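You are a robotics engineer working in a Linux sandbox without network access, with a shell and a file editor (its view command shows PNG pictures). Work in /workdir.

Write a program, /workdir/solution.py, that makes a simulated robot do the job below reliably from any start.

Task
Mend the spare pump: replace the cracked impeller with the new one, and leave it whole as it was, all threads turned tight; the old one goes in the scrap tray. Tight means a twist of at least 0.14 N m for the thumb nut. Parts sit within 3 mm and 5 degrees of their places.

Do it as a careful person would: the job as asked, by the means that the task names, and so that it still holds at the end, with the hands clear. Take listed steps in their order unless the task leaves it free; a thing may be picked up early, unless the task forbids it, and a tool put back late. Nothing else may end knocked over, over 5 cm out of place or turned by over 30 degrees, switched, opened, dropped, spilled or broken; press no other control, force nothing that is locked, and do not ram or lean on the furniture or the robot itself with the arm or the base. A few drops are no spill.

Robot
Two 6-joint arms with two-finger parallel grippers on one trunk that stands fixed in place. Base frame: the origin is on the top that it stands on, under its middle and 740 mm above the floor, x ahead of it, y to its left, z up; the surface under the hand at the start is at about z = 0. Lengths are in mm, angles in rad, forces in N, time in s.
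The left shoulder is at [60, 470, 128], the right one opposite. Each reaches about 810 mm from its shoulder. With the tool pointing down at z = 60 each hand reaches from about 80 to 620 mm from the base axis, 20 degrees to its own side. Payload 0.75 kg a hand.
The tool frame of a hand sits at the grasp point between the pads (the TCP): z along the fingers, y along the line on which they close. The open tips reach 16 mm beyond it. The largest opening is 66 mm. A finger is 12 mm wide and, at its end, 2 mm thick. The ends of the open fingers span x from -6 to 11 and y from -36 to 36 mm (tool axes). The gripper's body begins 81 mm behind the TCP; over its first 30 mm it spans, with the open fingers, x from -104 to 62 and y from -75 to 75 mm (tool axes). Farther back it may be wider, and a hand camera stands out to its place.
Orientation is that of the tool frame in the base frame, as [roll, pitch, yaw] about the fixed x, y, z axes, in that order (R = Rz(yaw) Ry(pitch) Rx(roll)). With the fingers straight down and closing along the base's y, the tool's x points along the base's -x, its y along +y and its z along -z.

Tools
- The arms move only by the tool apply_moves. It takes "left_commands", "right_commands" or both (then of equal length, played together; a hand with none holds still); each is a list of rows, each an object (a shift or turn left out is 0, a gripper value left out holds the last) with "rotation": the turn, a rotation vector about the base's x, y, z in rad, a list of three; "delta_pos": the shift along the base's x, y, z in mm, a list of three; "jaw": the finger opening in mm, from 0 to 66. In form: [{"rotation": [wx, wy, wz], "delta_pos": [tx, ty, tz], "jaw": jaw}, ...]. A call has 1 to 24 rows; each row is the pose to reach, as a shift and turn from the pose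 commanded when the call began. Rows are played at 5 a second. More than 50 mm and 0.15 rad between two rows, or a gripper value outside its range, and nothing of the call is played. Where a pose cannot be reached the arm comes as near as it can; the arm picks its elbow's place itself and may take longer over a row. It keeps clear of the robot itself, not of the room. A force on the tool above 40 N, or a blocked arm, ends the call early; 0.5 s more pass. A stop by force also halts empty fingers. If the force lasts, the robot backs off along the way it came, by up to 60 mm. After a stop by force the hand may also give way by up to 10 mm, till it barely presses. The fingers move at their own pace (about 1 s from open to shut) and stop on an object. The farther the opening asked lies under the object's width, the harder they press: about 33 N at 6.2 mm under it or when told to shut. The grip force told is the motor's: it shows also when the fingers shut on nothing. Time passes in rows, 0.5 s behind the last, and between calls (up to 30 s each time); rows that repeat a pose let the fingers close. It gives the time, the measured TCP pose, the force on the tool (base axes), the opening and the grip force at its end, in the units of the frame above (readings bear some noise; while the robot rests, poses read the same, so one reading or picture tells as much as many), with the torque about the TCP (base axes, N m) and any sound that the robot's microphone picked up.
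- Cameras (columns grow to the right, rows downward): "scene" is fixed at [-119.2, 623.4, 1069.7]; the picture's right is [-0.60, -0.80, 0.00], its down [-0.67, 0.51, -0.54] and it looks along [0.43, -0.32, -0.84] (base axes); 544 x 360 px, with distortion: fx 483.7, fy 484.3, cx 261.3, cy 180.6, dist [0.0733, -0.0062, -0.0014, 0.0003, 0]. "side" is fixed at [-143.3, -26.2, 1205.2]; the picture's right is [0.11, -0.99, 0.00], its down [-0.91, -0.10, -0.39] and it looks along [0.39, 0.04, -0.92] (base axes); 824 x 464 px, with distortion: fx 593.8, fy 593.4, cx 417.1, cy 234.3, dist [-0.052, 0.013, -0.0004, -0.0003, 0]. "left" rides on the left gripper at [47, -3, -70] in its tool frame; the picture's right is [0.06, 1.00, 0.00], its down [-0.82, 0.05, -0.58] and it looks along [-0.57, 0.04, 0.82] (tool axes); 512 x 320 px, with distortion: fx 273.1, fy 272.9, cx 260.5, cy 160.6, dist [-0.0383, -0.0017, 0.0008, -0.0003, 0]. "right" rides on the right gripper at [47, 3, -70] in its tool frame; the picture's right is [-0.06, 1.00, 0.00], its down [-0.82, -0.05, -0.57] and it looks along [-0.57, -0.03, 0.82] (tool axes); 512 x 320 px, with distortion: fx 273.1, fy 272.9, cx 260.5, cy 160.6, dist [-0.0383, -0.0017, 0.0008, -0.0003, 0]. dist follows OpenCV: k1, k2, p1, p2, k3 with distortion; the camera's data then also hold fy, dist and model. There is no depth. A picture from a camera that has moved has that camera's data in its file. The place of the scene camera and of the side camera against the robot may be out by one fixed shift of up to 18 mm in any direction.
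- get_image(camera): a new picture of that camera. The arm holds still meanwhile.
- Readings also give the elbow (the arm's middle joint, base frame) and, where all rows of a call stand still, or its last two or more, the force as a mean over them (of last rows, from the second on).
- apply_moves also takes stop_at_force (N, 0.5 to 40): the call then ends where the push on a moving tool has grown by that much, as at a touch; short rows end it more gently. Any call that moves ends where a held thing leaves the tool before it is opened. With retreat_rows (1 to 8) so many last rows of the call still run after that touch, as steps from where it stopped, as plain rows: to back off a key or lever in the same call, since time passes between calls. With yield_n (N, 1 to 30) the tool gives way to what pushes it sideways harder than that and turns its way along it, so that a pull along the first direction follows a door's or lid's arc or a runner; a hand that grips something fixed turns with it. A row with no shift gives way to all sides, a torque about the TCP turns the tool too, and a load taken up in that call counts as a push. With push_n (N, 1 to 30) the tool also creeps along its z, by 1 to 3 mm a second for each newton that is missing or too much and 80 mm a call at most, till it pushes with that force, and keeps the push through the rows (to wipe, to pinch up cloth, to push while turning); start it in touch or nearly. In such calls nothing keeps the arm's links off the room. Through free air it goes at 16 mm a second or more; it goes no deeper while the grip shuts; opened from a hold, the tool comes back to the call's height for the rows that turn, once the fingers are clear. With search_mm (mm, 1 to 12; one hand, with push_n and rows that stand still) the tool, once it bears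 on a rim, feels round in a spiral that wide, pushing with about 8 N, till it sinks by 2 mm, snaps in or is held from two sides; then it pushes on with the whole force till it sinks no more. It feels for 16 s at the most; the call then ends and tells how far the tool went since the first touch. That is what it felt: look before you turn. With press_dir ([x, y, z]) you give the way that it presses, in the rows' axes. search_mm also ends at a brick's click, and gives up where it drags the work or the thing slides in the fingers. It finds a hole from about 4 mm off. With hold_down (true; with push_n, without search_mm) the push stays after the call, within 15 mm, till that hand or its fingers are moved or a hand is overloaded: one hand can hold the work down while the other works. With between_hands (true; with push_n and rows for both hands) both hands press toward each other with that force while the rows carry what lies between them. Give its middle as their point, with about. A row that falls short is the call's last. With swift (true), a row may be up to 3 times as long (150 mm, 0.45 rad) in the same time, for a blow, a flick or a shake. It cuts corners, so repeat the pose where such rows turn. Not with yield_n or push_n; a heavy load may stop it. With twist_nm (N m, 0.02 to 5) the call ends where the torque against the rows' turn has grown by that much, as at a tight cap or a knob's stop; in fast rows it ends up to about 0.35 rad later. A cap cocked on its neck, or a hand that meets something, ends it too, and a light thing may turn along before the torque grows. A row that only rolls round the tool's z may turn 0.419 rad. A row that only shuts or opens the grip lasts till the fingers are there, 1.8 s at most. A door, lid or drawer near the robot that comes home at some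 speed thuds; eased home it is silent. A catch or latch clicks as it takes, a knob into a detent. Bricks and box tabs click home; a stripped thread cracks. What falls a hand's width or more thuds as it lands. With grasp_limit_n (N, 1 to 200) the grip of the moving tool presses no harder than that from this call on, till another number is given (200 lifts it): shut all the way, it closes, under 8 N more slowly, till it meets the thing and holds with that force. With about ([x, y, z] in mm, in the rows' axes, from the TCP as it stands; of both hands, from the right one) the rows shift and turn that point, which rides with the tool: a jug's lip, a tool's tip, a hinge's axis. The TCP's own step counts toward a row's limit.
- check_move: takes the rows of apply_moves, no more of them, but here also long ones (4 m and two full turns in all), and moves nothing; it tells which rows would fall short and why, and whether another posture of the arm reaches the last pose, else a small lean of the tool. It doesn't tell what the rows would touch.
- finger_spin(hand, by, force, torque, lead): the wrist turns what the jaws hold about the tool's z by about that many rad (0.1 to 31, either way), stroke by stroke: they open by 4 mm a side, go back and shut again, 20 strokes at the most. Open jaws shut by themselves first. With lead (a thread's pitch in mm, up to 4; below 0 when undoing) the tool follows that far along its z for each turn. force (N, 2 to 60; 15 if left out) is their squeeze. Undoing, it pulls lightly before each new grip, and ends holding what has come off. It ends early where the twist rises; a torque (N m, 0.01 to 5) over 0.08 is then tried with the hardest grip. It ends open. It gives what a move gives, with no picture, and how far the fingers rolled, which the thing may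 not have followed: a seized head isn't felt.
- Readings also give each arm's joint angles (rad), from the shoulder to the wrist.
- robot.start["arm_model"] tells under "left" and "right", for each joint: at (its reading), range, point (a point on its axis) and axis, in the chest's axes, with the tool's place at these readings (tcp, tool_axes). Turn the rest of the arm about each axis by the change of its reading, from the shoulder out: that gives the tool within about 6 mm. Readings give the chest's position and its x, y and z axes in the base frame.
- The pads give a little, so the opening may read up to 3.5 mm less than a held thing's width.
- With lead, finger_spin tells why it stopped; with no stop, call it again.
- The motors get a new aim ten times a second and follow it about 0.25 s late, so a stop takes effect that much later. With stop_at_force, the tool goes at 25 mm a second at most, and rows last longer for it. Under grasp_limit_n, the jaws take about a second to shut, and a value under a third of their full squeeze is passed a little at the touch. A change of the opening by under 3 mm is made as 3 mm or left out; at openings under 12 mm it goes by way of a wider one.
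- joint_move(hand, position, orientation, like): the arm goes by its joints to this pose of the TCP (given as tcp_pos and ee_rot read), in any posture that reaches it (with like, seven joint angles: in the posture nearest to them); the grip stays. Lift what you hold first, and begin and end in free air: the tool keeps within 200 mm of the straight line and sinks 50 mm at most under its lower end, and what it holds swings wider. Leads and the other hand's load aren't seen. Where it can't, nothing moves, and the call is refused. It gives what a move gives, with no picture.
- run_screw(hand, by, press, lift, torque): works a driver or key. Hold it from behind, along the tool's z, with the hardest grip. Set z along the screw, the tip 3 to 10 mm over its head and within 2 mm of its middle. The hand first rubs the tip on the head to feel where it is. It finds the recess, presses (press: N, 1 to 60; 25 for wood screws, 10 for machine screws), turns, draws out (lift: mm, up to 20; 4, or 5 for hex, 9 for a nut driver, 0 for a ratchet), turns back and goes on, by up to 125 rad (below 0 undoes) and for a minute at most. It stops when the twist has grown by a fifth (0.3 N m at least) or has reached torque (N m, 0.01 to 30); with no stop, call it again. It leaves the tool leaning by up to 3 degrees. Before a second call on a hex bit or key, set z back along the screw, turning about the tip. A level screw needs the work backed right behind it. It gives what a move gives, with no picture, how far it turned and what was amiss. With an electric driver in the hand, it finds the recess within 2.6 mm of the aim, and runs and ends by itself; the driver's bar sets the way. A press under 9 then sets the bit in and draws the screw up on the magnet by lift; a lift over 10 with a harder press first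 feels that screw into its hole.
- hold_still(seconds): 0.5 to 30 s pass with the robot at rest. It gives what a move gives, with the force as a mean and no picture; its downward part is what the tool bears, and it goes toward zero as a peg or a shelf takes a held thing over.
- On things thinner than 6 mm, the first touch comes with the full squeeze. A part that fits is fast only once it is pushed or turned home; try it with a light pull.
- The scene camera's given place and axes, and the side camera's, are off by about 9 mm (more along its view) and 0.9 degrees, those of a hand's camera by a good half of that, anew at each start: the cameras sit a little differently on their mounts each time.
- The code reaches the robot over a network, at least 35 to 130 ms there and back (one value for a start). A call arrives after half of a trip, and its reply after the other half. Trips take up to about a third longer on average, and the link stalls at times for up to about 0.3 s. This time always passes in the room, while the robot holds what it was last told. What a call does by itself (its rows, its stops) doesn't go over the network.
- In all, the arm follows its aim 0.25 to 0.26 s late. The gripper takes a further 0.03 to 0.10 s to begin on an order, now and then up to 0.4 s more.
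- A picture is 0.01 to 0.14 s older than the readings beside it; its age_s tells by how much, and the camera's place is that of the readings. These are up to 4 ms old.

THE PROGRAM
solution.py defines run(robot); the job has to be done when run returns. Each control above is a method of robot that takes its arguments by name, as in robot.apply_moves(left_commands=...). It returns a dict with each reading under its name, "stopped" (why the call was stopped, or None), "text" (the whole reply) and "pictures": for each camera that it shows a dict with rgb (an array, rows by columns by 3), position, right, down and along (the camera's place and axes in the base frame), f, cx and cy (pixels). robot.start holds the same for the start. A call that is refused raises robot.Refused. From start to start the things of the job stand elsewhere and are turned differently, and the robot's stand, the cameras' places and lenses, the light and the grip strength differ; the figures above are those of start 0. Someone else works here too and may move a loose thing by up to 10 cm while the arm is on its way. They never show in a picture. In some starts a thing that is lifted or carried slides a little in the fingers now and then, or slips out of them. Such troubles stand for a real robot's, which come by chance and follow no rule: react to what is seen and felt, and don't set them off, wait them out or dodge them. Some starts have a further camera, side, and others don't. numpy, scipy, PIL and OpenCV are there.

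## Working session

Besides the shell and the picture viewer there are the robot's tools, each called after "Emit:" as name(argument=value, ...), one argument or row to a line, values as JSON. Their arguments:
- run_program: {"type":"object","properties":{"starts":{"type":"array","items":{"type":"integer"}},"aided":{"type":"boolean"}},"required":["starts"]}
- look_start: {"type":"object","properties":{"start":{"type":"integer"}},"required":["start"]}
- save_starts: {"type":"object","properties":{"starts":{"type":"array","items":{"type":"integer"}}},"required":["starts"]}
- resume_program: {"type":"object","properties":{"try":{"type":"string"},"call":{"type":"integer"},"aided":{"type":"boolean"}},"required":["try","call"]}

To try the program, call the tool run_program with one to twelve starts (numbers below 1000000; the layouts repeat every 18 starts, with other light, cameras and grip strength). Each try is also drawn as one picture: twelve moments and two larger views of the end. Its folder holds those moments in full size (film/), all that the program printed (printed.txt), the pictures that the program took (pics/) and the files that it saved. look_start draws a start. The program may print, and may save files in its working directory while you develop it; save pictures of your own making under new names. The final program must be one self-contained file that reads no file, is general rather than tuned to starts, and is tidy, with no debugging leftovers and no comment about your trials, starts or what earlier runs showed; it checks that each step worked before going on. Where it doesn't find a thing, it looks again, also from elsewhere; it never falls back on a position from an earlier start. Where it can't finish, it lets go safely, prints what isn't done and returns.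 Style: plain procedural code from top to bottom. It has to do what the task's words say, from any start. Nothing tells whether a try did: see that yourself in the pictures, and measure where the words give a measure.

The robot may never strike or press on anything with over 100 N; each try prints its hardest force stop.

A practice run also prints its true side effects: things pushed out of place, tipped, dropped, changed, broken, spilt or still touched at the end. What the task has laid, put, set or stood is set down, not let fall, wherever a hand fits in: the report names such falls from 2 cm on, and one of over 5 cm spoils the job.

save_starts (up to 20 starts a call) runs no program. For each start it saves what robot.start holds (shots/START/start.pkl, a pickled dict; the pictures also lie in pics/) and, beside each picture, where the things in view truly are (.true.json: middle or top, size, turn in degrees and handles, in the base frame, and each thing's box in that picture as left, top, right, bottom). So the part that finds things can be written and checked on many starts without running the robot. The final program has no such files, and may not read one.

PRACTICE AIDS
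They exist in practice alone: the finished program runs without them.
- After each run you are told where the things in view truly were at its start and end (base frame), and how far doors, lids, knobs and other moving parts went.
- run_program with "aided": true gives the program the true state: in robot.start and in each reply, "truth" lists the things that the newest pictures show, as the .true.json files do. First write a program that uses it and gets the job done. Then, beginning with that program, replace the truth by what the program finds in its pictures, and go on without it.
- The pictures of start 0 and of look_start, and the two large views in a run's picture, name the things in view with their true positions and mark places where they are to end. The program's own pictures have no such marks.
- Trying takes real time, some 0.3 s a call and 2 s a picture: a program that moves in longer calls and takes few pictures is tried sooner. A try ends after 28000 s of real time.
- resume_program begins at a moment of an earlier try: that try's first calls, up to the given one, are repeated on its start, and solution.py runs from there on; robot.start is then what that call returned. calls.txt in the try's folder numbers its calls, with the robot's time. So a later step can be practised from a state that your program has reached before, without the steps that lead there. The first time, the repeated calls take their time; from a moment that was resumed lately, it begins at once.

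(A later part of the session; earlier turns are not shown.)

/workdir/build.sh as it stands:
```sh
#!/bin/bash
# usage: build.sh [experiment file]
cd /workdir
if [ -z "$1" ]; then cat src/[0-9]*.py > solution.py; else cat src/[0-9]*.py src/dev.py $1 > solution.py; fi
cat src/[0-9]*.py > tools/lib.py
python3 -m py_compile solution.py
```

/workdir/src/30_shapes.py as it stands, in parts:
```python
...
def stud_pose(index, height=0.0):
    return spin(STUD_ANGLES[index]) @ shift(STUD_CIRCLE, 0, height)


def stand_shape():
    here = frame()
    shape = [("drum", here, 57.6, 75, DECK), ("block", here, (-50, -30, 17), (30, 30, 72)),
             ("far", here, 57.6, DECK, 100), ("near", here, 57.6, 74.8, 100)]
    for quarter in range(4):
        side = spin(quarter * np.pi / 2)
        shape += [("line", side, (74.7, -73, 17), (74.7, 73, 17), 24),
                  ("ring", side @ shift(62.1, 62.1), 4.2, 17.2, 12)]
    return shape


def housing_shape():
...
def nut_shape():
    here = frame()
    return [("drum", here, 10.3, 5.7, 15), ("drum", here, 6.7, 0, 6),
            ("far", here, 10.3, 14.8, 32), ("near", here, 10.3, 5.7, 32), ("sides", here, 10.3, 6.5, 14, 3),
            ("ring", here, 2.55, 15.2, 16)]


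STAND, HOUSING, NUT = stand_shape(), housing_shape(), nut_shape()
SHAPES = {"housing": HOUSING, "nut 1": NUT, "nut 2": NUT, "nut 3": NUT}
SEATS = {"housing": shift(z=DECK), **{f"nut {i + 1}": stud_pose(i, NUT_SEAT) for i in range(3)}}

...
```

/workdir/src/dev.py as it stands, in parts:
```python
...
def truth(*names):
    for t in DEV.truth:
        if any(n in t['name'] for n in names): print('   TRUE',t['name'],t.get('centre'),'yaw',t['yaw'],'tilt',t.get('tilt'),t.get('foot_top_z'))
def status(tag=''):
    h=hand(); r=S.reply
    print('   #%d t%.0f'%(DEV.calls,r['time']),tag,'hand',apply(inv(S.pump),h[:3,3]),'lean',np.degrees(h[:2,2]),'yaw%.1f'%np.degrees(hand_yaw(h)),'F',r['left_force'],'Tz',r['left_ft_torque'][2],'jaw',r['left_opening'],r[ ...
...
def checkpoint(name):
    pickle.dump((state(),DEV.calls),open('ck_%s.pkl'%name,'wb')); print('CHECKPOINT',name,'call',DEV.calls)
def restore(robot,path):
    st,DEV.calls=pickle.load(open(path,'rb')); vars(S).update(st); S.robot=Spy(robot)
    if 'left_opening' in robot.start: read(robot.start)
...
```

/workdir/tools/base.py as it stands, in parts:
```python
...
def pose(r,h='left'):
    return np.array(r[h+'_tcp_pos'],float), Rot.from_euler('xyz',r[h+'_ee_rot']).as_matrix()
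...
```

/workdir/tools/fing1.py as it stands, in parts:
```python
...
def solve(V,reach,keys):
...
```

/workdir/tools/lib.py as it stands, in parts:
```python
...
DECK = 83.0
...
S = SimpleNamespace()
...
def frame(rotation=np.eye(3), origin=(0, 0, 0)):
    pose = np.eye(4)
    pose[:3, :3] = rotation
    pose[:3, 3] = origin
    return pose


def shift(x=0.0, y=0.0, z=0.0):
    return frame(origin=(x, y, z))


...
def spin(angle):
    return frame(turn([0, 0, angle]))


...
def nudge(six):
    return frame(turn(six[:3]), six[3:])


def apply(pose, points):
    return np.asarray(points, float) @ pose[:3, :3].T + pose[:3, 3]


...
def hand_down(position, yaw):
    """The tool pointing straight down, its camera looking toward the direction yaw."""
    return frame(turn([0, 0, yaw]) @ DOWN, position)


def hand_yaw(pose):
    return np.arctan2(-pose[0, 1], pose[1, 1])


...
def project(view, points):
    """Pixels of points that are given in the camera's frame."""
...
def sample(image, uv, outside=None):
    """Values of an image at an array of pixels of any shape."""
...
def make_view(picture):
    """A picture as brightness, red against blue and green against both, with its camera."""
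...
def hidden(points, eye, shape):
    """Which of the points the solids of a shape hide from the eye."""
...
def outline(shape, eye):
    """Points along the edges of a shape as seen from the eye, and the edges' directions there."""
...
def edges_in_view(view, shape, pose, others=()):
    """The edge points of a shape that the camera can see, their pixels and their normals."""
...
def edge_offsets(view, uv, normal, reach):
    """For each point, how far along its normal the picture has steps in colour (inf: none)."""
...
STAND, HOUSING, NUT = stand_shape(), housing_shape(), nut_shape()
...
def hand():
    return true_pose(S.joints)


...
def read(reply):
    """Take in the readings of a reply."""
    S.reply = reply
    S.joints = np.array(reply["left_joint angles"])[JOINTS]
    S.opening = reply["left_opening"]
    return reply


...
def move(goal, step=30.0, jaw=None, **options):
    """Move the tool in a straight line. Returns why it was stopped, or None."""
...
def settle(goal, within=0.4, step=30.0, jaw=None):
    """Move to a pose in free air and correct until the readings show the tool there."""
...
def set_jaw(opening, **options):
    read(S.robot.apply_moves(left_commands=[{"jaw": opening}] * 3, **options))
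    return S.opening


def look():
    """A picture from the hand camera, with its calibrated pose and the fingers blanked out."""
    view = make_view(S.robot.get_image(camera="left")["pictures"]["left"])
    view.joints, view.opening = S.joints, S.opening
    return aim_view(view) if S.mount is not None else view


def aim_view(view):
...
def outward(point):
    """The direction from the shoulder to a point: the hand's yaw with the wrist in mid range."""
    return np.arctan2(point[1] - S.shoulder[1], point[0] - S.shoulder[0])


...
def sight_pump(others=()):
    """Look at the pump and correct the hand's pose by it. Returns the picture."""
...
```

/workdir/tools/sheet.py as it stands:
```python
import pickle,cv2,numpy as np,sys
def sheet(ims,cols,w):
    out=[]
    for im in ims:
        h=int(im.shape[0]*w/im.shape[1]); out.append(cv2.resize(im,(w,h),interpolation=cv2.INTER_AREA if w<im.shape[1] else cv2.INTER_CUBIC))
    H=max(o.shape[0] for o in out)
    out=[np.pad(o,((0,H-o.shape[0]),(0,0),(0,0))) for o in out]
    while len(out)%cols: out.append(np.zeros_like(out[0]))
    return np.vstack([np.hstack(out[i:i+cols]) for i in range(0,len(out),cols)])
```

```bash
cd /workdir; head -24 runs/011_start0/printed.txt | cut -c1-170; cat tools/show.py; OMP_NUM_THREADS=1 python3 tools/show.py 011_start0 out 3 1 - 234r 236r 239r 246r 248r 251r 255r 262r 264r; ls runs/011_start0 runs/011_start0/pics | head -50
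```

```text
   #208 pump fit 0.96 [ 0.09  0.27 -0.07] [-1.55  0.5   0.47]
   #210 t366 at hand [  0.28  -0.15 145.13] lean [-0.34  0.21] yaw-5.2 F [-0.8, -0.2, 0.4] Tz 0.01 jaw 38.3 0.0
   #211 t367 grip hand [ -0.07   0.34 145.13] lean [-0.44  0.35] yaw-5.3 F [-0.2, 1.6, 1.8] Tz -0.04 jaw 22.7 32.6
   #213 t369 lift hand [ -0.24  -0.1  153.34] lean [-0.75  0.63] yaw-5.4 F [0.0, -0.1, -3.9] Tz -0.05 jaw 22.7 33.1
   TRUE pump housing [245.0, 201.0, 125.0] yaw -90.0 tilt 0 [91.0, 160.0]
   #215 t371 lift hand [ -0.56  -1.04 162.98] lean [-0.88  0.41] yaw-5.4 F [0.2, -0.6, -3.7] Tz -0.01 jaw 22.7 33.0
   #216 t372 lift hand [ -0.28  -0.79 172.97] lean [-0.79  0.47] yaw-5.3 F [-0.1, 0.1, -4.2] Tz -0.01 jaw 22.7 32.8
   #217 t374 lift hand [ -0.22  -0.91 182.34] lean [-0.79  0.47] yaw-5.3 F [1.5, -0.4, -3.9] Tz -0.02 jaw 22.7 33.0
   TRUE pump housing [245.0, 200.0, 155.0] yaw -90.0 tilt 0 [121.0, 189.0]
   #219 t376 lift hand [ -0.42  -0.64 192.68] lean [-0.79  0.46] yaw-5.3 F [0.2, -0.7, -3.9] Tz 0.0 jaw 22.7 33.1
   #220 t377 lift hand [  0.22  -0.18 202.7 ] lean [-0.54  0.49] yaw-5.4 F [0.3, -0.7, -4.0] Tz 0.01 jaw 22.7 33.3
   #221 t379 lift hand [  0.05   0.39 212.09] lean [-0.55  0.62] yaw-5.1 F [0.9, -1.5, -3.7] Tz -0.06 jaw 22.7 33.1
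   TRUE pump housing [246.0, 201.0, 185.0] yaw -90.0 tilt 0 [151.0, 219.0]
   TRUE pump housing [247.0, 200.0, 227.0] yaw -90.0 tilt 0 [192.0, 261.0]
   #227 t385 above hand [-116.13   97.97   71.04] lean [-0.01  0.03] yaw-5.2 F [0.0, -1.0, 2.4] Tz -0.01 jaw 22.7 32.7
   #228 t388 down hand [-114.62   96.91   61.8 ] lean [-0.28 -0.2 ] yaw-5.4 F [-0.1, 1.8, 0.0] Tz -0.01 jaw 22.7 33.2
   #229 t390 open hand [-114.01   97.17   61.79] lean [-0.1  -0.13] yaw-5.4 F [0.2, -1.9, -0.1] Tz -0.03 jaw 43.8 0.0
   TRUE new impeller [397.0, 198.0, 11.0] yaw -115.0 tilt 0 [0.0, 22.0]
   TRUE pump housing [131.0, 297.0, 34.0] yaw -90.0 tilt 0 [0.0, 68.0]
   TRUE thumb nut [345.0, 340.0, 8.0] yaw -145.0 tilt 0 [0.0, 16.0]
   TRUE thumb nut [294.0, 359.0, 8.0] yaw -154.0 tilt 0 [0.0, 16.0]
   TRUE thumb nut [245.0, 378.0, 8.0] yaw 145.0 tilt 0 [0.0, 16.0]
   TRUE scrap None yaw 178.0 tilt None None
   TRUE scrap tray [259.0, 66.0, 14.0] yaw 178.0 tilt 0 [0.0, 28.0]
"""show.py RUN out cols zoom crop(x0,y0,x1,y1|-) calls... : pictures with fit overlays"""
import sys,pickle; sys.path.insert(0,'/workdir/tools')
from sheet import *
run,out,cols,z,crop=sys.argv[1:6]; z=float(z)
L=pickle.load(open(f'/workdir/runs/{run}/log.pkl','rb')); ims=[]
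for c in sys.argv[6:]:
    raw=c.endswith('r'); c=int(c.rstrip('r'))
    l=min(L,key=lambda l:abs(l['call']-c))
    im=cv2.resize(l['pic']['rgb'][:,:,::-1],None,fx=z,fy=z,interpolation=cv2.INTER_CUBIC)
    if not raw:
      for (q,uv,_),col in zip(l['fits'][::-1][:3],[(0,255,0),(255,0,255),(255,255,0)]):
        for u in uv: cv2.circle(im,tuple(int(v) for v in np.round(((u+0.5)*z-0.5)*16)),14,col,-1,cv2.LINE_AA,4)
    if crop!='-':
        x0,y0,x1,y1=[int(int(v)*z) for v in crop.split(',')]; im=im[y0:y1,x0:x1].copy()
    cv2.putText(im,'#%d '%l['call']+' '.join('%.2f'%f[0] for f in l['fits'][-4:]),(5,im.shape[0]-8),0,0.6,(0,255,255),2); ims.append(im)
cv2.imwrite(f'/workdir/view/{out}.png',sheet(ims,int(cols),ims[0].shape[1]))
runs/011_start0:
calls.txt
ck_open.pkl
film
film.png
log.pkl
pics
printed.txt
solution.py

runs/011_start0/pics:
244_left.json
244_left.png
247_left.json
247_left.png
251_left.json
251_left.png
254_left.json
254_left.png
258_left.json
258_left.png
262_left.json
262_left.png
264_left.json
264_left.png
272_left.json
272_left.png
275_left.json
275_left.png
277_left.json
277_left.png
280_left.json
280_left.png
285_left.json
285_left.png
288_left.json
288_left.png
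290_left.json
290_left.png
294_left.json
294_left.png
298_left.json
298_left.png
303_left.json
303_left.png
306_left.json
306_left.png
308_left.json
308_left.png
312_left.json
```

View /workdir/view/out.png

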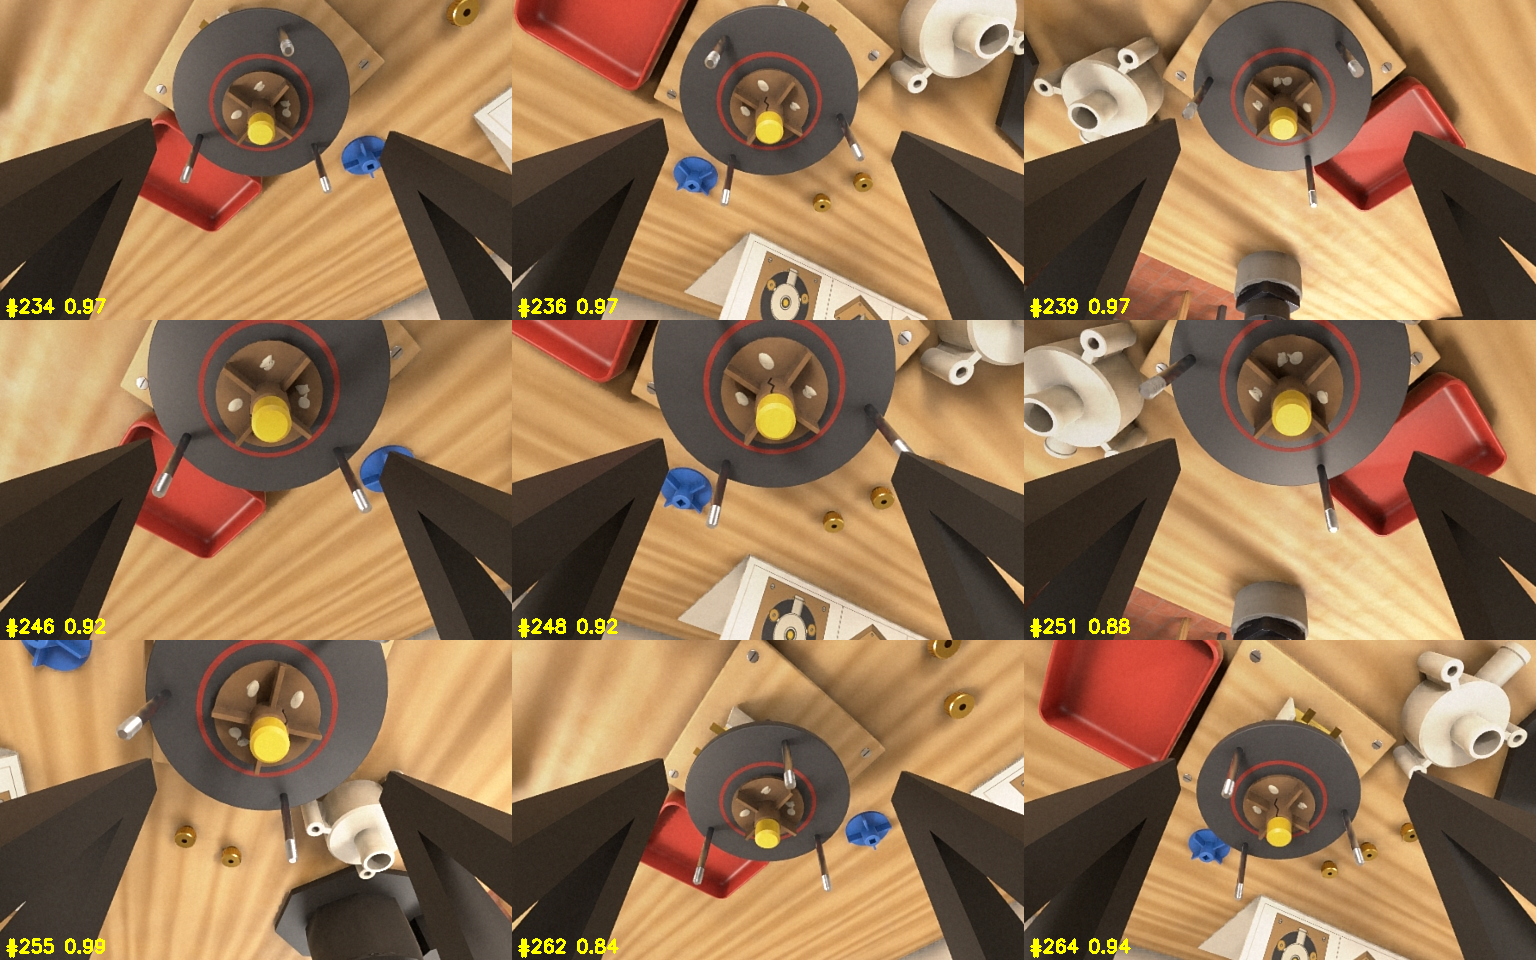

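```bash
cd /workdir; OMP_NUM_THREADS=1 python3 tools/show.py 011_start0 out 2 3 130,0,410,210 246r 248r 259r 264r; cat tools/geo1.py | head -80
```

```text
import sys,pickle; sys.path.insert(0,'tools')
from vis import *
from sheet import sheet
from scipy.optimize import least_squares
G=dict(disc_r=57.6,disc_z0=75,body_r=35,body_z=122,boss_r=7.8,nut_r=10.3,nut_z0=130,nut_hole=2.5,in_r=12.7,in_hole=9.2,in_z=151,nut_z=139.5,R=48,ang=115,plate=75,plate_z=17,screw=62,screw_r=4.2,out_z=103,out_r=10.5,neck_r=12,boss_z=124.5,col_r=6.7)
I=np.eye(4)
def model(G):
    E=[('ring',I,G['disc_r'],83,90),('near',I,G['disc_r'],G['disc_z0'],90),('ring',I,G['body_r'],G['body_z'],60),('near',I,G['body_r'],83,60),('side',I,G['body_r'],86,120,8),('ring',I,G['in_r'],G['in_z'],24),('ring',I,G['in_hole'],G['in_z'],24),('side',I,G['neck_r'],128,143,4)]
    S=[('cyl',frame(p=[0,0,G['disc_z0']]),G['disc_r'],83-G['disc_z0']),('cyl',frame(p=[0,0,83]),G['body_r'],G['body_z']-83),('cyl',frame(p=[0,0,120]),G['neck_r'],G['in_z']-120),('box',frame(p=[-10,0,40]),[40,30,32])]
    O=frame(ry(-np.pi/2),[0,0,G['out_z']]); S.append(('cyl',O,G['out_r'],62)); E.append(('side',O,G['out_r'],34,54,6))
    for a in(0,G['ang'],-G['ang']):
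        T=frame(rz(np.radians(a)))@frame(p=[G['R'],0,0])
        E+=[('ring',T,G['nut_r'],G['nut_z'],24),('ring',T,G['nut_hole'],G['nut_z'],12),('near',T,G['nut_r'],G['nut_z0'],24),('side',T,G['nut_r'],131,139,3),('side',T,G['boss_r'],86,120,8),('near',T,G['boss_r'],83,16),('near',T,G['boss_r'],G['boss_z'],16),('side',T,G['col_r'],125,128,1)]
        S+=[('cyl',T@frame(p=[0,0,83]),G['boss_r'],G['boss_z']-83),('cyl',T@frame(p=[0,0,G['nut_z0']]),G['nut_r'],G['nut_z']-G['nut_z0']),('box',T@frame(p=[-11,0,103]),[7,3,20])]
    for k in range(4):
        T=frame(rz(k*np.pi/2)); h=G['plate']
        E+=[('line',T,[h,-h,G['plate_z']],[h,h,G['plate_z']],20),('ring',T@frame(p=[G['screw'],G['screw'],0]),G['screw_r'],G['plate_z'],10)]
    return E,S
def views():
    V=[]
    for f in('runs/003_start0/log.pkl','runs/004_start0/log.pkl'):
        V+=[l[1]['pictures']['left'] for l in pickle.load(open(f,'rb')) if l[0]=='pump']
    return V
def fmask():
    m=np.zeros((320,512),np.uint8)
    cv2.fillPoly(m,[np.array([[0,168],[155,113],[162,150],[95,320],[0,320]]),np.array([[512,166],[387,125],[374,160],[445,320],[512,320]])],1)
    m[:3]=1;m[-3:]=1;m[:,:3]=1;m[:,-3:]=1
    return m
def visible(pic,T,E,S,mask):
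    eye=inv(T)[:3,3]; P,D,K=outline(E,eye); uv,n,t=normals(pic,T,P,D)
    ok=~hidden(P,eye,S)&(sample(mask,uv[:,None])[:,0]==0)
    return P,D,K,uv,n,t,ok
def draw(pic,T,E,S,mask,z=2):
    im=cv2.resize(pic['rgb'][:,:,::-1],None,fx=z,fy=z,interpolation=cv2.INTER_CUBIC)
    P,D,K,uv,n,t,ok=visible(pic,T,E,S,mask)
    for u in uv[ok]: cv2.circle(im,tuple(np.round(((u+0.5)*z-0.5)*16).astype(int)),16,(0,255,0),-1,cv2.LINE_AA,4)
    return im
def move(T,x): return frame(turn(x[:3]),x[3:])
def coarse(pic,T,E,S,mask,reach=40):
    F=features(pic['rgb']); F=cv2.GaussianBlur(F,(0,0),1.2)
    P,D,K,uv,n,t,ok=visible(pic,T,E,S,mask); uv,n=uv[ok],n[ok]
    sh=np.stack(np.meshgrid(*[np.arange(-reach,reach+1,2.)]*2),-1).reshape(-1,2)
    q=uv[:,None]+sh[None]
    g=np.linalg.norm(sample(F,q+n[:,None]*1.5)-sample(F,q-n[:,None]*1.5),axis=2)
    sc=np.minimum(g,0.3).mean(0); b=sh[sc.argmax()]
    c=uv.mean(0); r0,r1=rays(pic,[c,c+b]); w=np.cross(r0/np.linalg.norm(r0),r1/np.linalg.norm(r1))
    return frame(turn(w))@T
def fit(pic,T,E,S,mask,sched=(10,8,6,5,4,3,3)):
    F=features(pic['rgb'])
    for reach in sched:
        P,D,K,uv,n,t,ok=visible(pic,T,E,S,mask); P,uv,n,t=P[ok],uv[ok],n[ok],t[ok]
        off,g=find_edges(F,uv,n,t,reach)
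        for it in range(4):
            u=project(pic,apply(T,P)); d=((u-uv)*n).sum(1)
            r=off-d[:,None]; r=r[np.arange(len(r)),np.abs(r).argmin(1)]; r[~np.isfinite(r)]=99
            w=1/(1+(r/(reach/3))**2)*(np.abs(r)<reach)
            J=np.stack([((project(pic,apply(T@move(T,e),P))-u)*n).sum(1)/e.sum() for e in np.diag([1e-4]*3+[1e-2]*3)],1)
            x=np.linalg.solve(J.T@(J*w[:,None])+np.diag([100]*3+[0.01]*3),J.T@(w*r)); T=T@move(T,x)
    return T,np.mean(np.abs(r)<1)
if __name__=='__main__':
    V=views(); mask=fmask(); E,S=model(G); Ts=[]
    for pic in V:
        T0=inv(camera_pose(pic))@frame(p=[250,200,0])
        c=[]
        for dz in(0,12,24):
          for tl in(0,1):
            T1=T0@frame(p=[0,0,130+dz])@frame(turn(np.radians([4*tl,-4*tl,0])))@frame(p=[0,0,-130])
            c.append(fit(pic,coarse(pic,T1,E,S,mask),E,S,mask))
        T,q=max(c,key=lambda a:a[1]); Ts.append(T)
        W=camera_pose(pic)@T; print(q.round(2),np.degrees(Rot.from_matrix(W[:3,:3]).as_rotvec()),apply(W,[0,0,130]))
    for rnd,reach in enumerate((6,5,4,3,3,2,2)):
        E,S=model(G); obs=[]
        for pic,T in zip(V,Ts):
            P,D,K,uv,n,t,ok=visible(pic,T,E,S,mask); off,g=find_edges(features(pic['rgb']),uv,n,t,reach)
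            o=off[np.arange(len(off)),np.abs(off).argmin(1)]; ok&=np.isfinite(o)
            obs.append((ok,uv[ok]+n[ok]*o[ok,None],n[ok],inv(T)[:3,3]))
        keys=[k for k in G if k not in('R',)]
        def pts(G): 
            E,S=model(G); return [outline(E,o[3])[0] for o in obs]
        P0=pts(G); dP=[]
```

View /workdir/view/out.png

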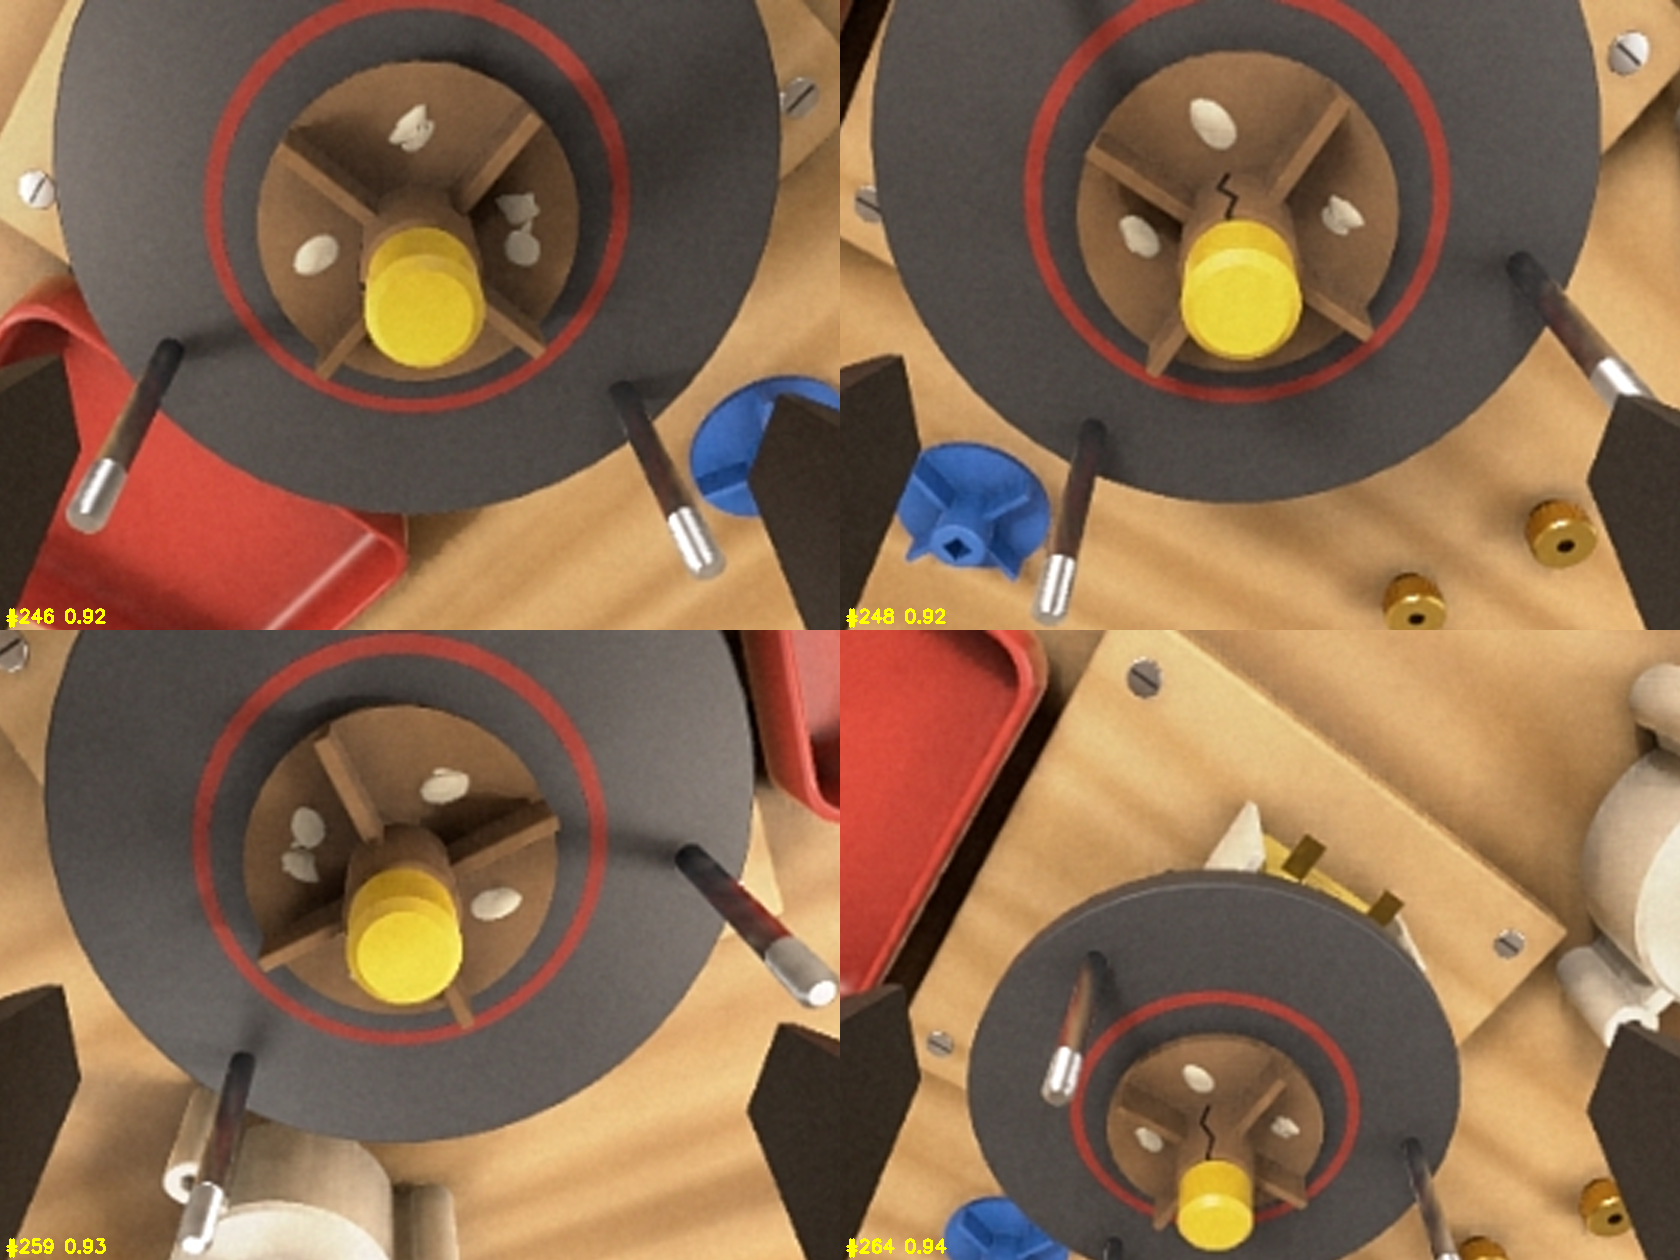

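```bash
cd /workdir; cat > tools/geofit.py <<'EOF'
import sys,pickle; sys.path.insert(0,'/workdir/tools')
from lib import *
import lib
from sheet import sheet
np.set_printoptions(precision=2,suppress=True,linewidth=200)
def load(run,calls):
    L=pickle.load(open(f'/workdir/runs/{run}/log.pkl','rb')); out=[]
    model=pickle.load(open('/workdir/runs/006_start0/ck_cal.pkl','rb'))[0]['model']
    for c in calls:
        l=min(L,key=lambda l:abs(l['call']-c)); vars(S).update(l['state']); S.model=model
        v=make_view(l['pic']); v.joints,v.opening=S.joints,S.opening; aim_view(v); v.rgb=l['pic']['rgb']; v.call=l['call']; v.pump=S.pump.copy(); v.hand=hand(); v.fits=l['fits']
        out.append(v)
    return out
def geofit(views,poses,fn,G,keys,reaches=(4,3,3,2,2,1.5,1.5),slack=[0.05]*3+[20]*3,gs=3.0):
    G=dict(G); poses=list(poses)
    for reach in reaches:
        shape=fn(G); n=len(views); rows=[]; rhs=[]
        H=np.zeros((6*n+len(keys),)*2); g=np.zeros(len(H)); sh=[]
        for i,(v,T) in enumerate(zip(views,poses)):
            tc=inv(v.pose)@T; eye=inv(tc)[:3,3]
            P,D=outline(shape,eye); uv=project(v,apply(tc,P)); al=project(v,apply(tc,P+0.1*D))-uv
            nn=al[:,::-1]*[1,-1]/(norm(al,axis=1)[:,None]+1e-9)
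            ok=(sample(v.blind,uv,1)<0.1)&~hidden(P,eye,shape)
            off=edge_offsets(v,uv,nn,reach); gap=np.clip(off[np.arange(len(off)),np.abs(off).argmin(1)],-99,99)
            w=ok*(np.abs(gap)<reach)/(1+(3*gap/reach)**2); sh.append(np.mean(np.abs(gap[ok])<1))
            J=np.zeros((len(P),len(H)))
            for k,e in enumerate(np.eye(6)*1e-5): J[:,6*i+k]=((project(v,apply(tc@nudge(e),P))-uv)*nn).sum(1)/1e-5
            for k,key in enumerate(keys):
                P2=outline(fn({**G,key:G[key]+1e-5}),eye)[0]
                J[:,6*n+k]=((project(v,apply(tc,P2))-uv)*nn).sum(1)/1e-5
            H+=J.T@(J*w[:,None]); g+=J.T@(w*gap)
        H+=np.diag(np.r_[np.tile(1/np.square(slack),n),np.full(len(keys),1/gs**2)])
        x=np.linalg.solve(H,g); sd=np.sqrt(np.diag(inv(H)))*0.5
        poses=[T@nudge(x[6*i:6*i+6]) for i,T in enumerate(poses)]
        for k,key in enumerate(keys): G[key]+=x[6*n+k]
    print('shares',np.array(sh))
    print({k:'%.2f+-%.2f'%(G[k],s) for k,s in zip(keys,sd[6*n:])})
    return G,poses
def draw(views,poses,shape,crop=(130,0,410,210),z=3,cols=2,name='out',others=()):
    ims=[]
    for v,T in zip(views,poses):
        im=cv2.resize(v.rgb[:,:,::-1],None,fx=z,fy=z,interpolation=cv2.INTER_CUBIC)
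        for u in edges_in_view(v,shape,T,others)[1]: cv2.circle(im,tuple(int(a) for a in np.round(((u+0.5)*z-0.5)*16)),16,(0,255,0),-1,cv2.LINE_AA,4)
        x0,y0,x1,y1=[int(c*z) for c in crop]; im=im[y0:y1,x0:x1].copy()
        cv2.putText(im,'#%s'%v.call,(5,im.shape[0]-8),0,0.6,(0,255,255),2); ims.append(im)
    cv2.imwrite(f'/workdir/view/{name}.png',sheet(ims,cols,ims[0].shape[1]))
EOF
cat > tools/g2.py <<'EOF'
from geofit import *
V=load('011_start0',[234,236,239,243,246,248,251,255,259,262,264,267,271])
P=[v.pose@v.fits[-1][2]@shift(z=-120) for v in V]
G=dict(ring_o=33.5,ring_i=31,stud_r=2.1,tip_r=2.4,tip0=124.5,tip1=133,cap_r=7.5,cap_top=119,cap0=108,imp_r=25,imp_z=87,hub_r=8.5,vane_z=99,vane_t=1.2,vane_r=24,R=48,ang=115,disc_r=57.6,imp_yaw=0)
def fn(G):
    I=frame(); sh=[it for it in STAND if not(it[0] in('far','near'))]+[('far',I,G['disc_r'],DECK,100),('near',I,G['disc_r'],74.8,100)]
    sh+=[('ring',I,G['ring_o'],83.1,70),('ring',I,G['ring_i'],83.1,70)]
    for a in(0,G['ang'],-G['ang']):
        T=spin(np.radians(a))@shift(G['R'])
        sh+=[('drum',T,G['stud_r'],83,G['tip1']),('sides',T,G['stud_r'],86,120,12),('sides',T,G['tip_r'],126,131,3),('far',T,G['tip_r'],G['tip1'],8),('near',T,G['tip_r'],G['tip0'],8),('near',T,G['stud_r'],83,8)]
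    sh+=[('drum',I,G['cap_r'],G['cap0'],G['cap_top']),('far',I,G['cap_r'],G['cap_top'],24),('near',I,G['cap_r'],G['cap0'],24),('sides',I,G['cap_r'],109,118,4)]
    sh+=[('drum',I,G['imp_r'],85,G['imp_z']),('ring',I,G['imp_r'],G['imp_z'],60),('drum',I,G['hub_r'],85,107),('sides',I,G['hub_r'],100,106,4)]
    for k in range(4):
        T=spin(np.radians(90*k+G['imp_yaw']))
        sh+=[('block',T,(8,-G['vane_t'],86),(G['vane_r'],G['vane_t'],G['vane_z']))]+[('line',T,(10,s*G['vane_t'],G['vane_z']),(23,s*G['vane_t'],G['vane_z']),6) for s in(1,-1)]+[('line',T,(G['vane_r'],-1,G['vane_z']),(G['vane_r'],1,G['vane_z']),1)]
    return sh
G,P=geofit(V,P,fn,G,[k for k in G if k!='R'],reaches=(5,4,4,3,3,2,2,1.5,1.5))
draw([V[i] for i in(4,5,8,10)],[P[i] for i in(4,5,8,10)],fn(G))
EOF
OMP_NUM_THREADS=1 python3 tools/g2.py
```

```text
shares [0.96 0.94 0.97 0.97 0.97 0.95 0.95 0.97 0.97 0.91 0.9  0.92 0.96]
{'ring_o': '34.16+-0.01', 'ring_i': '31.14+-0.01', 'stud_r': '2.21+-0.01', 'tip_r': '2.49+-0.02', 'tip0': '122.08+-0.07', 'tip1': '131.78+-0.07', 'cap_r': '7.65+-0.02', 'cap_top': '117.94+-0.07', 'cap0': '107.54+-0.09', 'imp_r': '25.11+-0.01', 'imp_z': '87.76+-0.05', 'hub_r': '7.47+-0.03', 'vane_z': '97.82+-0.04', 'vane_t': '1.17+-0.01', 'vane_r': '24.94+-0.05', 'ang': '114.95+-0.02', 'disc_r': '57.46+-0.02', 'imp_yaw': '0.01+-0.05'}
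```

View /workdir/view/out.png

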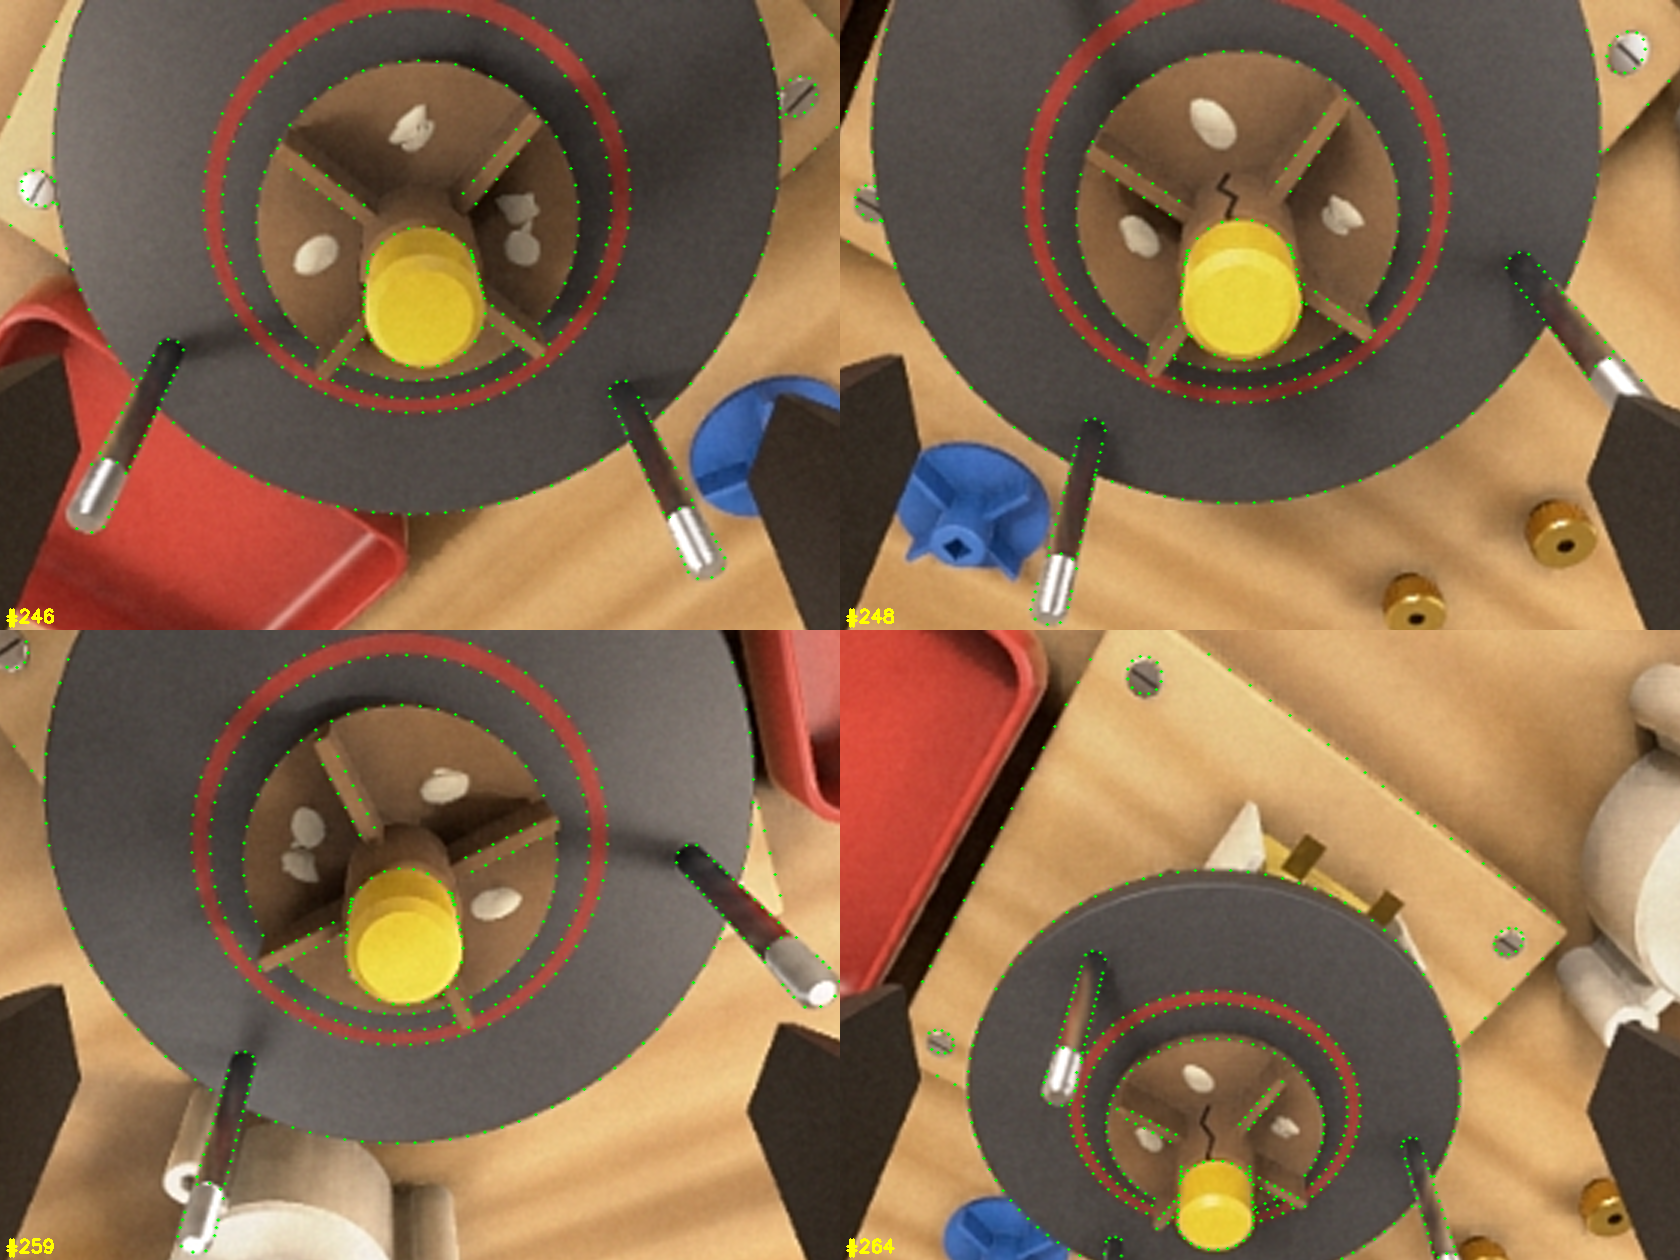

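```bash
cd /workdir; python3 - <<'EOF'
p='src/30_shapes.py'; s=open(p).read()
s=s.replace('''    shape = [("drum", here, 57.6, 75, DECK), ("block", here, (-50, -30, 17), (30, 30, 72)),
             ("far", here, 57.6, DECK, 100), ("near", here, 57.6, 74.8, 100)]
''','''    shape = [("drum", here, 57.5, 75, DECK), ("block", here, (-50, -30, 17), (30, 30, 72)),
             ("far", here, 57.5, DECK, 100), ("near", here, 57.5, 74.8, 100),
             ("ring", here, 34.15, DECK, 60), ("ring", here, 31.15, DECK, 60)]
    for index in range(3):
        stud = stud_pose(index)
        shape += [("drum", stud, 2.3, DECK, 132), ("sides", stud, 2.2, 86, 120, 10), ("near", stud, 2.2, DECK, 8),
                  ("sides", stud, 2.5, 125, 131, 3), ("far", stud, 2.5, 131.8, 8)]
''')
s=s.replace('''STAND, HOUSING, NUT = stand_shape(), housing_shape(), nut_shape()
SHAPES = {"housing": HOUSING, "nut 1": NUT, "nut 2": NUT, "nut 3": NUT}
SEATS = {"housing": shift(z=DECK), ''','''def cap_shape():
    here = frame()
    return [("drum", here, 7.6, 0, 11), ("far", here, 7.65, 10.3, 28), ("near", here, 7.65, 0, 28),
            ("sides", here, 7.65, 1, 10, 4)]


def impeller_shape():
    here = frame()
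    shape = [("drum", here, 25.1, 0, 2.8), ("drum", here, 8, 0, 22), ("ring", here, 25.1, 2.8, 60)]
    for quarter in range(4):
        vane = spin(quarter * np.pi / 2)
        shape += [("block", vane, (7, -1.2, 1), (25, 1.2, 12.8))]
        shape += [("line", vane, (10, side, 12.8), (24, side, 12.8), 6) for side in (-1.17, 1.17)]
    return shape


STAND, HOUSING, NUT, CAP, IMPELLER = stand_shape(), housing_shape(), nut_shape(), cap_shape(), impeller_shape()
SHAPES = {"housing": HOUSING, "nut 1": NUT, "nut 2": NUT, "nut 3": NUT, "cap": CAP, "old impeller": IMPELLER}
SEATS = {"cap": shift(z=107.6), "old impeller": shift(z=85), "housing": shift(z=DECK), ''')
open(p,'w').write(s)
EOF
cat > src/x1.py <<'EOF'
def rise_by(h,step=1.5,**o):
    return move(shift(z=h)@hand(),step,**o)
def put(xy,z,yaw=None,jaw=34,high=215):
    yaw=outward(xy) if yaw is None else yaw
    settle(hand_down([*hand()[:2,3],high],hand_yaw(hand())),5)
    settle(hand_down([*xy,high],yaw),5)
    settle(hand_down([*xy,z+8],yaw),2); status('above')
    move(hand_down([*xy,z-8],yaw),1.0,stop_at_force=8); status('down')
    set_jaw(jaw); status('open')
    settle(hand_down([*xy,z+40],yaw),5); look()
    settle(hand_down([*xy,high],yaw),5)
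@guarded
def run(robot):
    restore(robot,'/workdir/runs/011_start0/ck_open.pkl')
    S.fitted=['cap','old impeller']
    axis=S.pump[:3,3]
    yaw=outward(axis)+0.9
    settle(hand_down(axis+[0,0,200],yaw),5,jaw=30)
    settle(hand_down(axis+[0,0,150],yaw),2)
    sight_pump()
    settle(hand_down(axis+[0,0,125.3],yaw),0.7,step=8); status('at')
    set_jaw(0); status('grip'); look()
    for k in range(4):
        st=rise_by(8,1,stop_at_force=35); status('lift %s'%bool(st)); look(); truth('cap','crack')
        if st: break
    S.fitted.remove('cap')
    rise_by(40,20); look(); truth('cap')
    put((375,285),17.7,None,30); truth('cap')
    for dy,h,back in((0,165,0),(1.5,165,0),(-1.5,165,0),(2.7,165,0)):
        y=outward(axis)+dy
        settle(hand_down(axis+[-back*np.cos(y),-back*np.sin(y),h],y),5,jaw=60); sight_pump()
    settle(hand_down(axis+[0,0,150],yaw),2,jaw=30)
    sight_pump()
    settle(hand_down(axis+[0,0,115.5],yaw),0.7,step=8); status('at')
    set_jaw(0); status('grip'); look()
    for k in range(5):
        st=rise_by(8,1,stop_at_force=35); status('lift %s'%bool(st)); look(); truth('crack')
        if st: break
    S.fitted.remove('old impeller')
    rise_by(40,20); look()
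    put((252,56),30.5+4,None,30); truth('crack','tray')
    checkpoint('bare')
    for dy,h,back in((0,165,0),(1.5,165,0),(-1.5,165,0),(2.7,165,0),(-2.7,165,0),(0,170,60),(1.5,170,60),(-1.5,170,60)):
        y=outward(axis)+dy
        settle(hand_down(axis+[-back*np.cos(y),-back*np.sin(y),h],y),5,jaw=60); sight_pump()
    imp=np.array([393,185,0])
    settle(hand_down(imp+[0,0,200],outward(imp)),5)
    for dy,h,back in((0,70,10),(0.7,60,0),(-0.7,60,0),(0.3,90,30)):
        y=outward(imp)+dy+0.6
        settle(hand_down(imp+[-back*np.cos(y),-back*np.sin(y),h],y),5,jaw=60); look()
EOF
./build.sh src/x1.py
```

```text
(no output)
```

Emit:
resume_program(
  try="011_start0",
  call=232,
  aided=true,
)

```text
start 0: the program ran to its end; ended at 568 s after 101 calls; force stops 0; side effects: none; picture: runs/012_start0/film.png
truly, at the start (base frame, mm): new impeller middle [397.0, 198.0, 11.0], turned -115.0 degrees; pump housing middle [245.0, 200.0, 117.0], turned -90.0 degrees; thumb nut middle [298.0, 200.0, 132.0], turned -90.0 degrees; thumb nut middle [230.0, 244.0, 132.0], turned -90.0 degrees; thumb nut middle [230.0, 156.0, 132.0], turned -90.0 degrees; scrap top [259.0, 66.0, 4.0], turned 178.0 degrees; leaflet middle [554.0, 503.0, 133.0], turned -94.0 degrees; scrap tray middle [259.0, 66.0, 14.0], turned 178.0 degrees
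truly, at the end (base frame, mm): new impeller middle [397.0, 198.0, 11.0], turned -115.0 degrees; pump housing middle [131.0, 297.0, 34.0], turned -90.0 degrees; shaft cap middle [379.0, 299.0, 6.0], turned -93.0 degrees; thumb nut middle [345.0, 340.0, 8.0], turned -145.0 degrees; thumb nut middle [294.0, 359.0, 8.0], turned -154.0 degrees; thumb nut middle [245.0, 378.0, 8.0], turned 145.0 degrees; cracked impeller middle [266.0, 65.0, 15.0], turned -151.0 degrees; scrap top [259.0, 66.0, 4.0], turned 178.0 degrees; scrap tray middle [259.0, 66.0, 14.0], turned 178.0 degrees; leaflet middle [554.0, 503.0, 133.0], turned -94.0 degrees
04 -0.69]
   #262 pump fit 0.94 [-0.27  0.08 -0.1 ] [-0.85 -1.63 -0.  ]
   #265 pump fit 0.96 [ 0.17 -0.47  0.05] [1.03 0.86 0.15]
   #269 pump fit 0.95 [-0.28  0.13 -0.  ] [ 0.15 -0.87 -0.18]
   #271 pump fit 0.94 [0.05 0.24 0.03] [-0.32  0.33  0.6 ]
   #277 t462 at hand [ -0.28  -0.22 117.84] lean [-0.07  0.11] yaw-5.6 F [-0.3, -1.3, -2.7] Tz -0.05 jaw 30.6 0.1
   #278 t463 grip hand [ -0.28  -0.22 117.84] lean [-0.07  0.11] yaw-5.7 F [1.5, -3.9, -0.1] Tz 0.0 jaw 15.4 33.1
   #280 t466 lift False hand [ -0.49   0.09 118.4 ] lean [-0.16  0.26] yaw-5.7 F [2.5, -4.9, -15.1] Tz -0.04 jaw 15.4 32.9
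   TRUE cracked impeller [250.0, 200.0, 97.0] yaw -90.0 tilt 0 [85.0, 108.0]
   #282 t468 lift False hand [ -0.31   0.32 122.34] lean [-0.5   0.58] yaw-5.6 F [5.6, -6.5, -25.8] Tz 0.03 jaw 15.4 33.2
   TRUE cracked impeller [250.0, 200.0, 101.0] yaw -90.0 tilt 0 [89.0, 112.0]
   #284 t471 lift False hand [ -0.33   0.34 128.3 ] lean [-0.85  1.11] yaw-5.5 F [3.8, -7.4, -24.4] Tz -0.04 jaw 15.4 33.1
   TRUE cracked impeller [250.0, 200.0, 106.0] yaw -91.0 tilt 1 [95.0, 118.0]
   #286 t473 lift False hand [ -1.46   1.41 142.58] lean [-0.96  0.76] yaw-5.5 F [0.3, -0.5, -3.9] Tz 0.04 jaw 15.4 32.8
   TRUE cracked impeller [250.0, 201.0, 125.0] yaw -92.0 tilt 4 [111.0, 138.0]
   #288 t476 lift False hand [  0.16   0.99 155.24] lean [-0.24  0.07] yaw-5.6 F [-0.3, -0.6, -4.1] Tz 0.02 jaw 15.4 33.2
   TRUE cracked impeller [251.0, 200.0, 133.0] yaw -92.0 tilt 5 [119.0, 146.0]
   #296 t484 above hand [  14.96 -133.81   43.18] lean [-0.15 -0.13] yaw-65.0 F [-1.9, 3.4, -0.6] Tz -0.01 jaw 15.4 32.8
   #297 t487 down hand [  15.2  -134.93   36.36] lean [ 0.3  -0.36] yaw-65.1 F [-0.5, -0.1, -0.5] Tz -0.03 jaw 15.2 33.0
   #298 t488 open hand [  15.11 -134.76   36.35] lean [ 0.28 -0.31] yaw-65.1 F [-1.4, 2.8, -0.4] Tz 0.02 jaw 30.1 0.1
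   TRUE cracked impeller [266.0, 65.0, 15.0] yaw -151.0 tilt 0 [4.0, 26.0]
   TRUE scrap tray [259.0, 66.0, 14.0] yaw 178.0 tilt 0 [0.0, 28.0]
CHECKPOINT bare call 301
   #303 pump fit 0.96 [ 0.45  0.07 -0.03] [-0.43  1.45 -0.63]
   #305 pump fit 0.97 [-0.42 -0.02  0.04] [ 0.03 -1.48  0.56]
   #308 pump fit 0.96 [ 0.15 -0.38 -0.02] [ 0.8   0.7  -0.26]
   #312 pump fit 0.96 [-0.16  0.06 -0.14] [-0.58 -0.78 -0.49]
   #316 pump fit 0.98 [-0.01 -0.15  0.13] [ 0.87 -0.26  0.22]
   #319 pump fit 0.95 [0.53 0.43 0.17] [-1.67  1.69 -0.02]
   #321 pump fit 0.94 [-0.62  0.32 -0.15] [-0.03 -2.14  0.25]
   #324 pump fit 0.98 [ 0.29 -0.71 -0.  ] [1.66 2.22 0.24]
```

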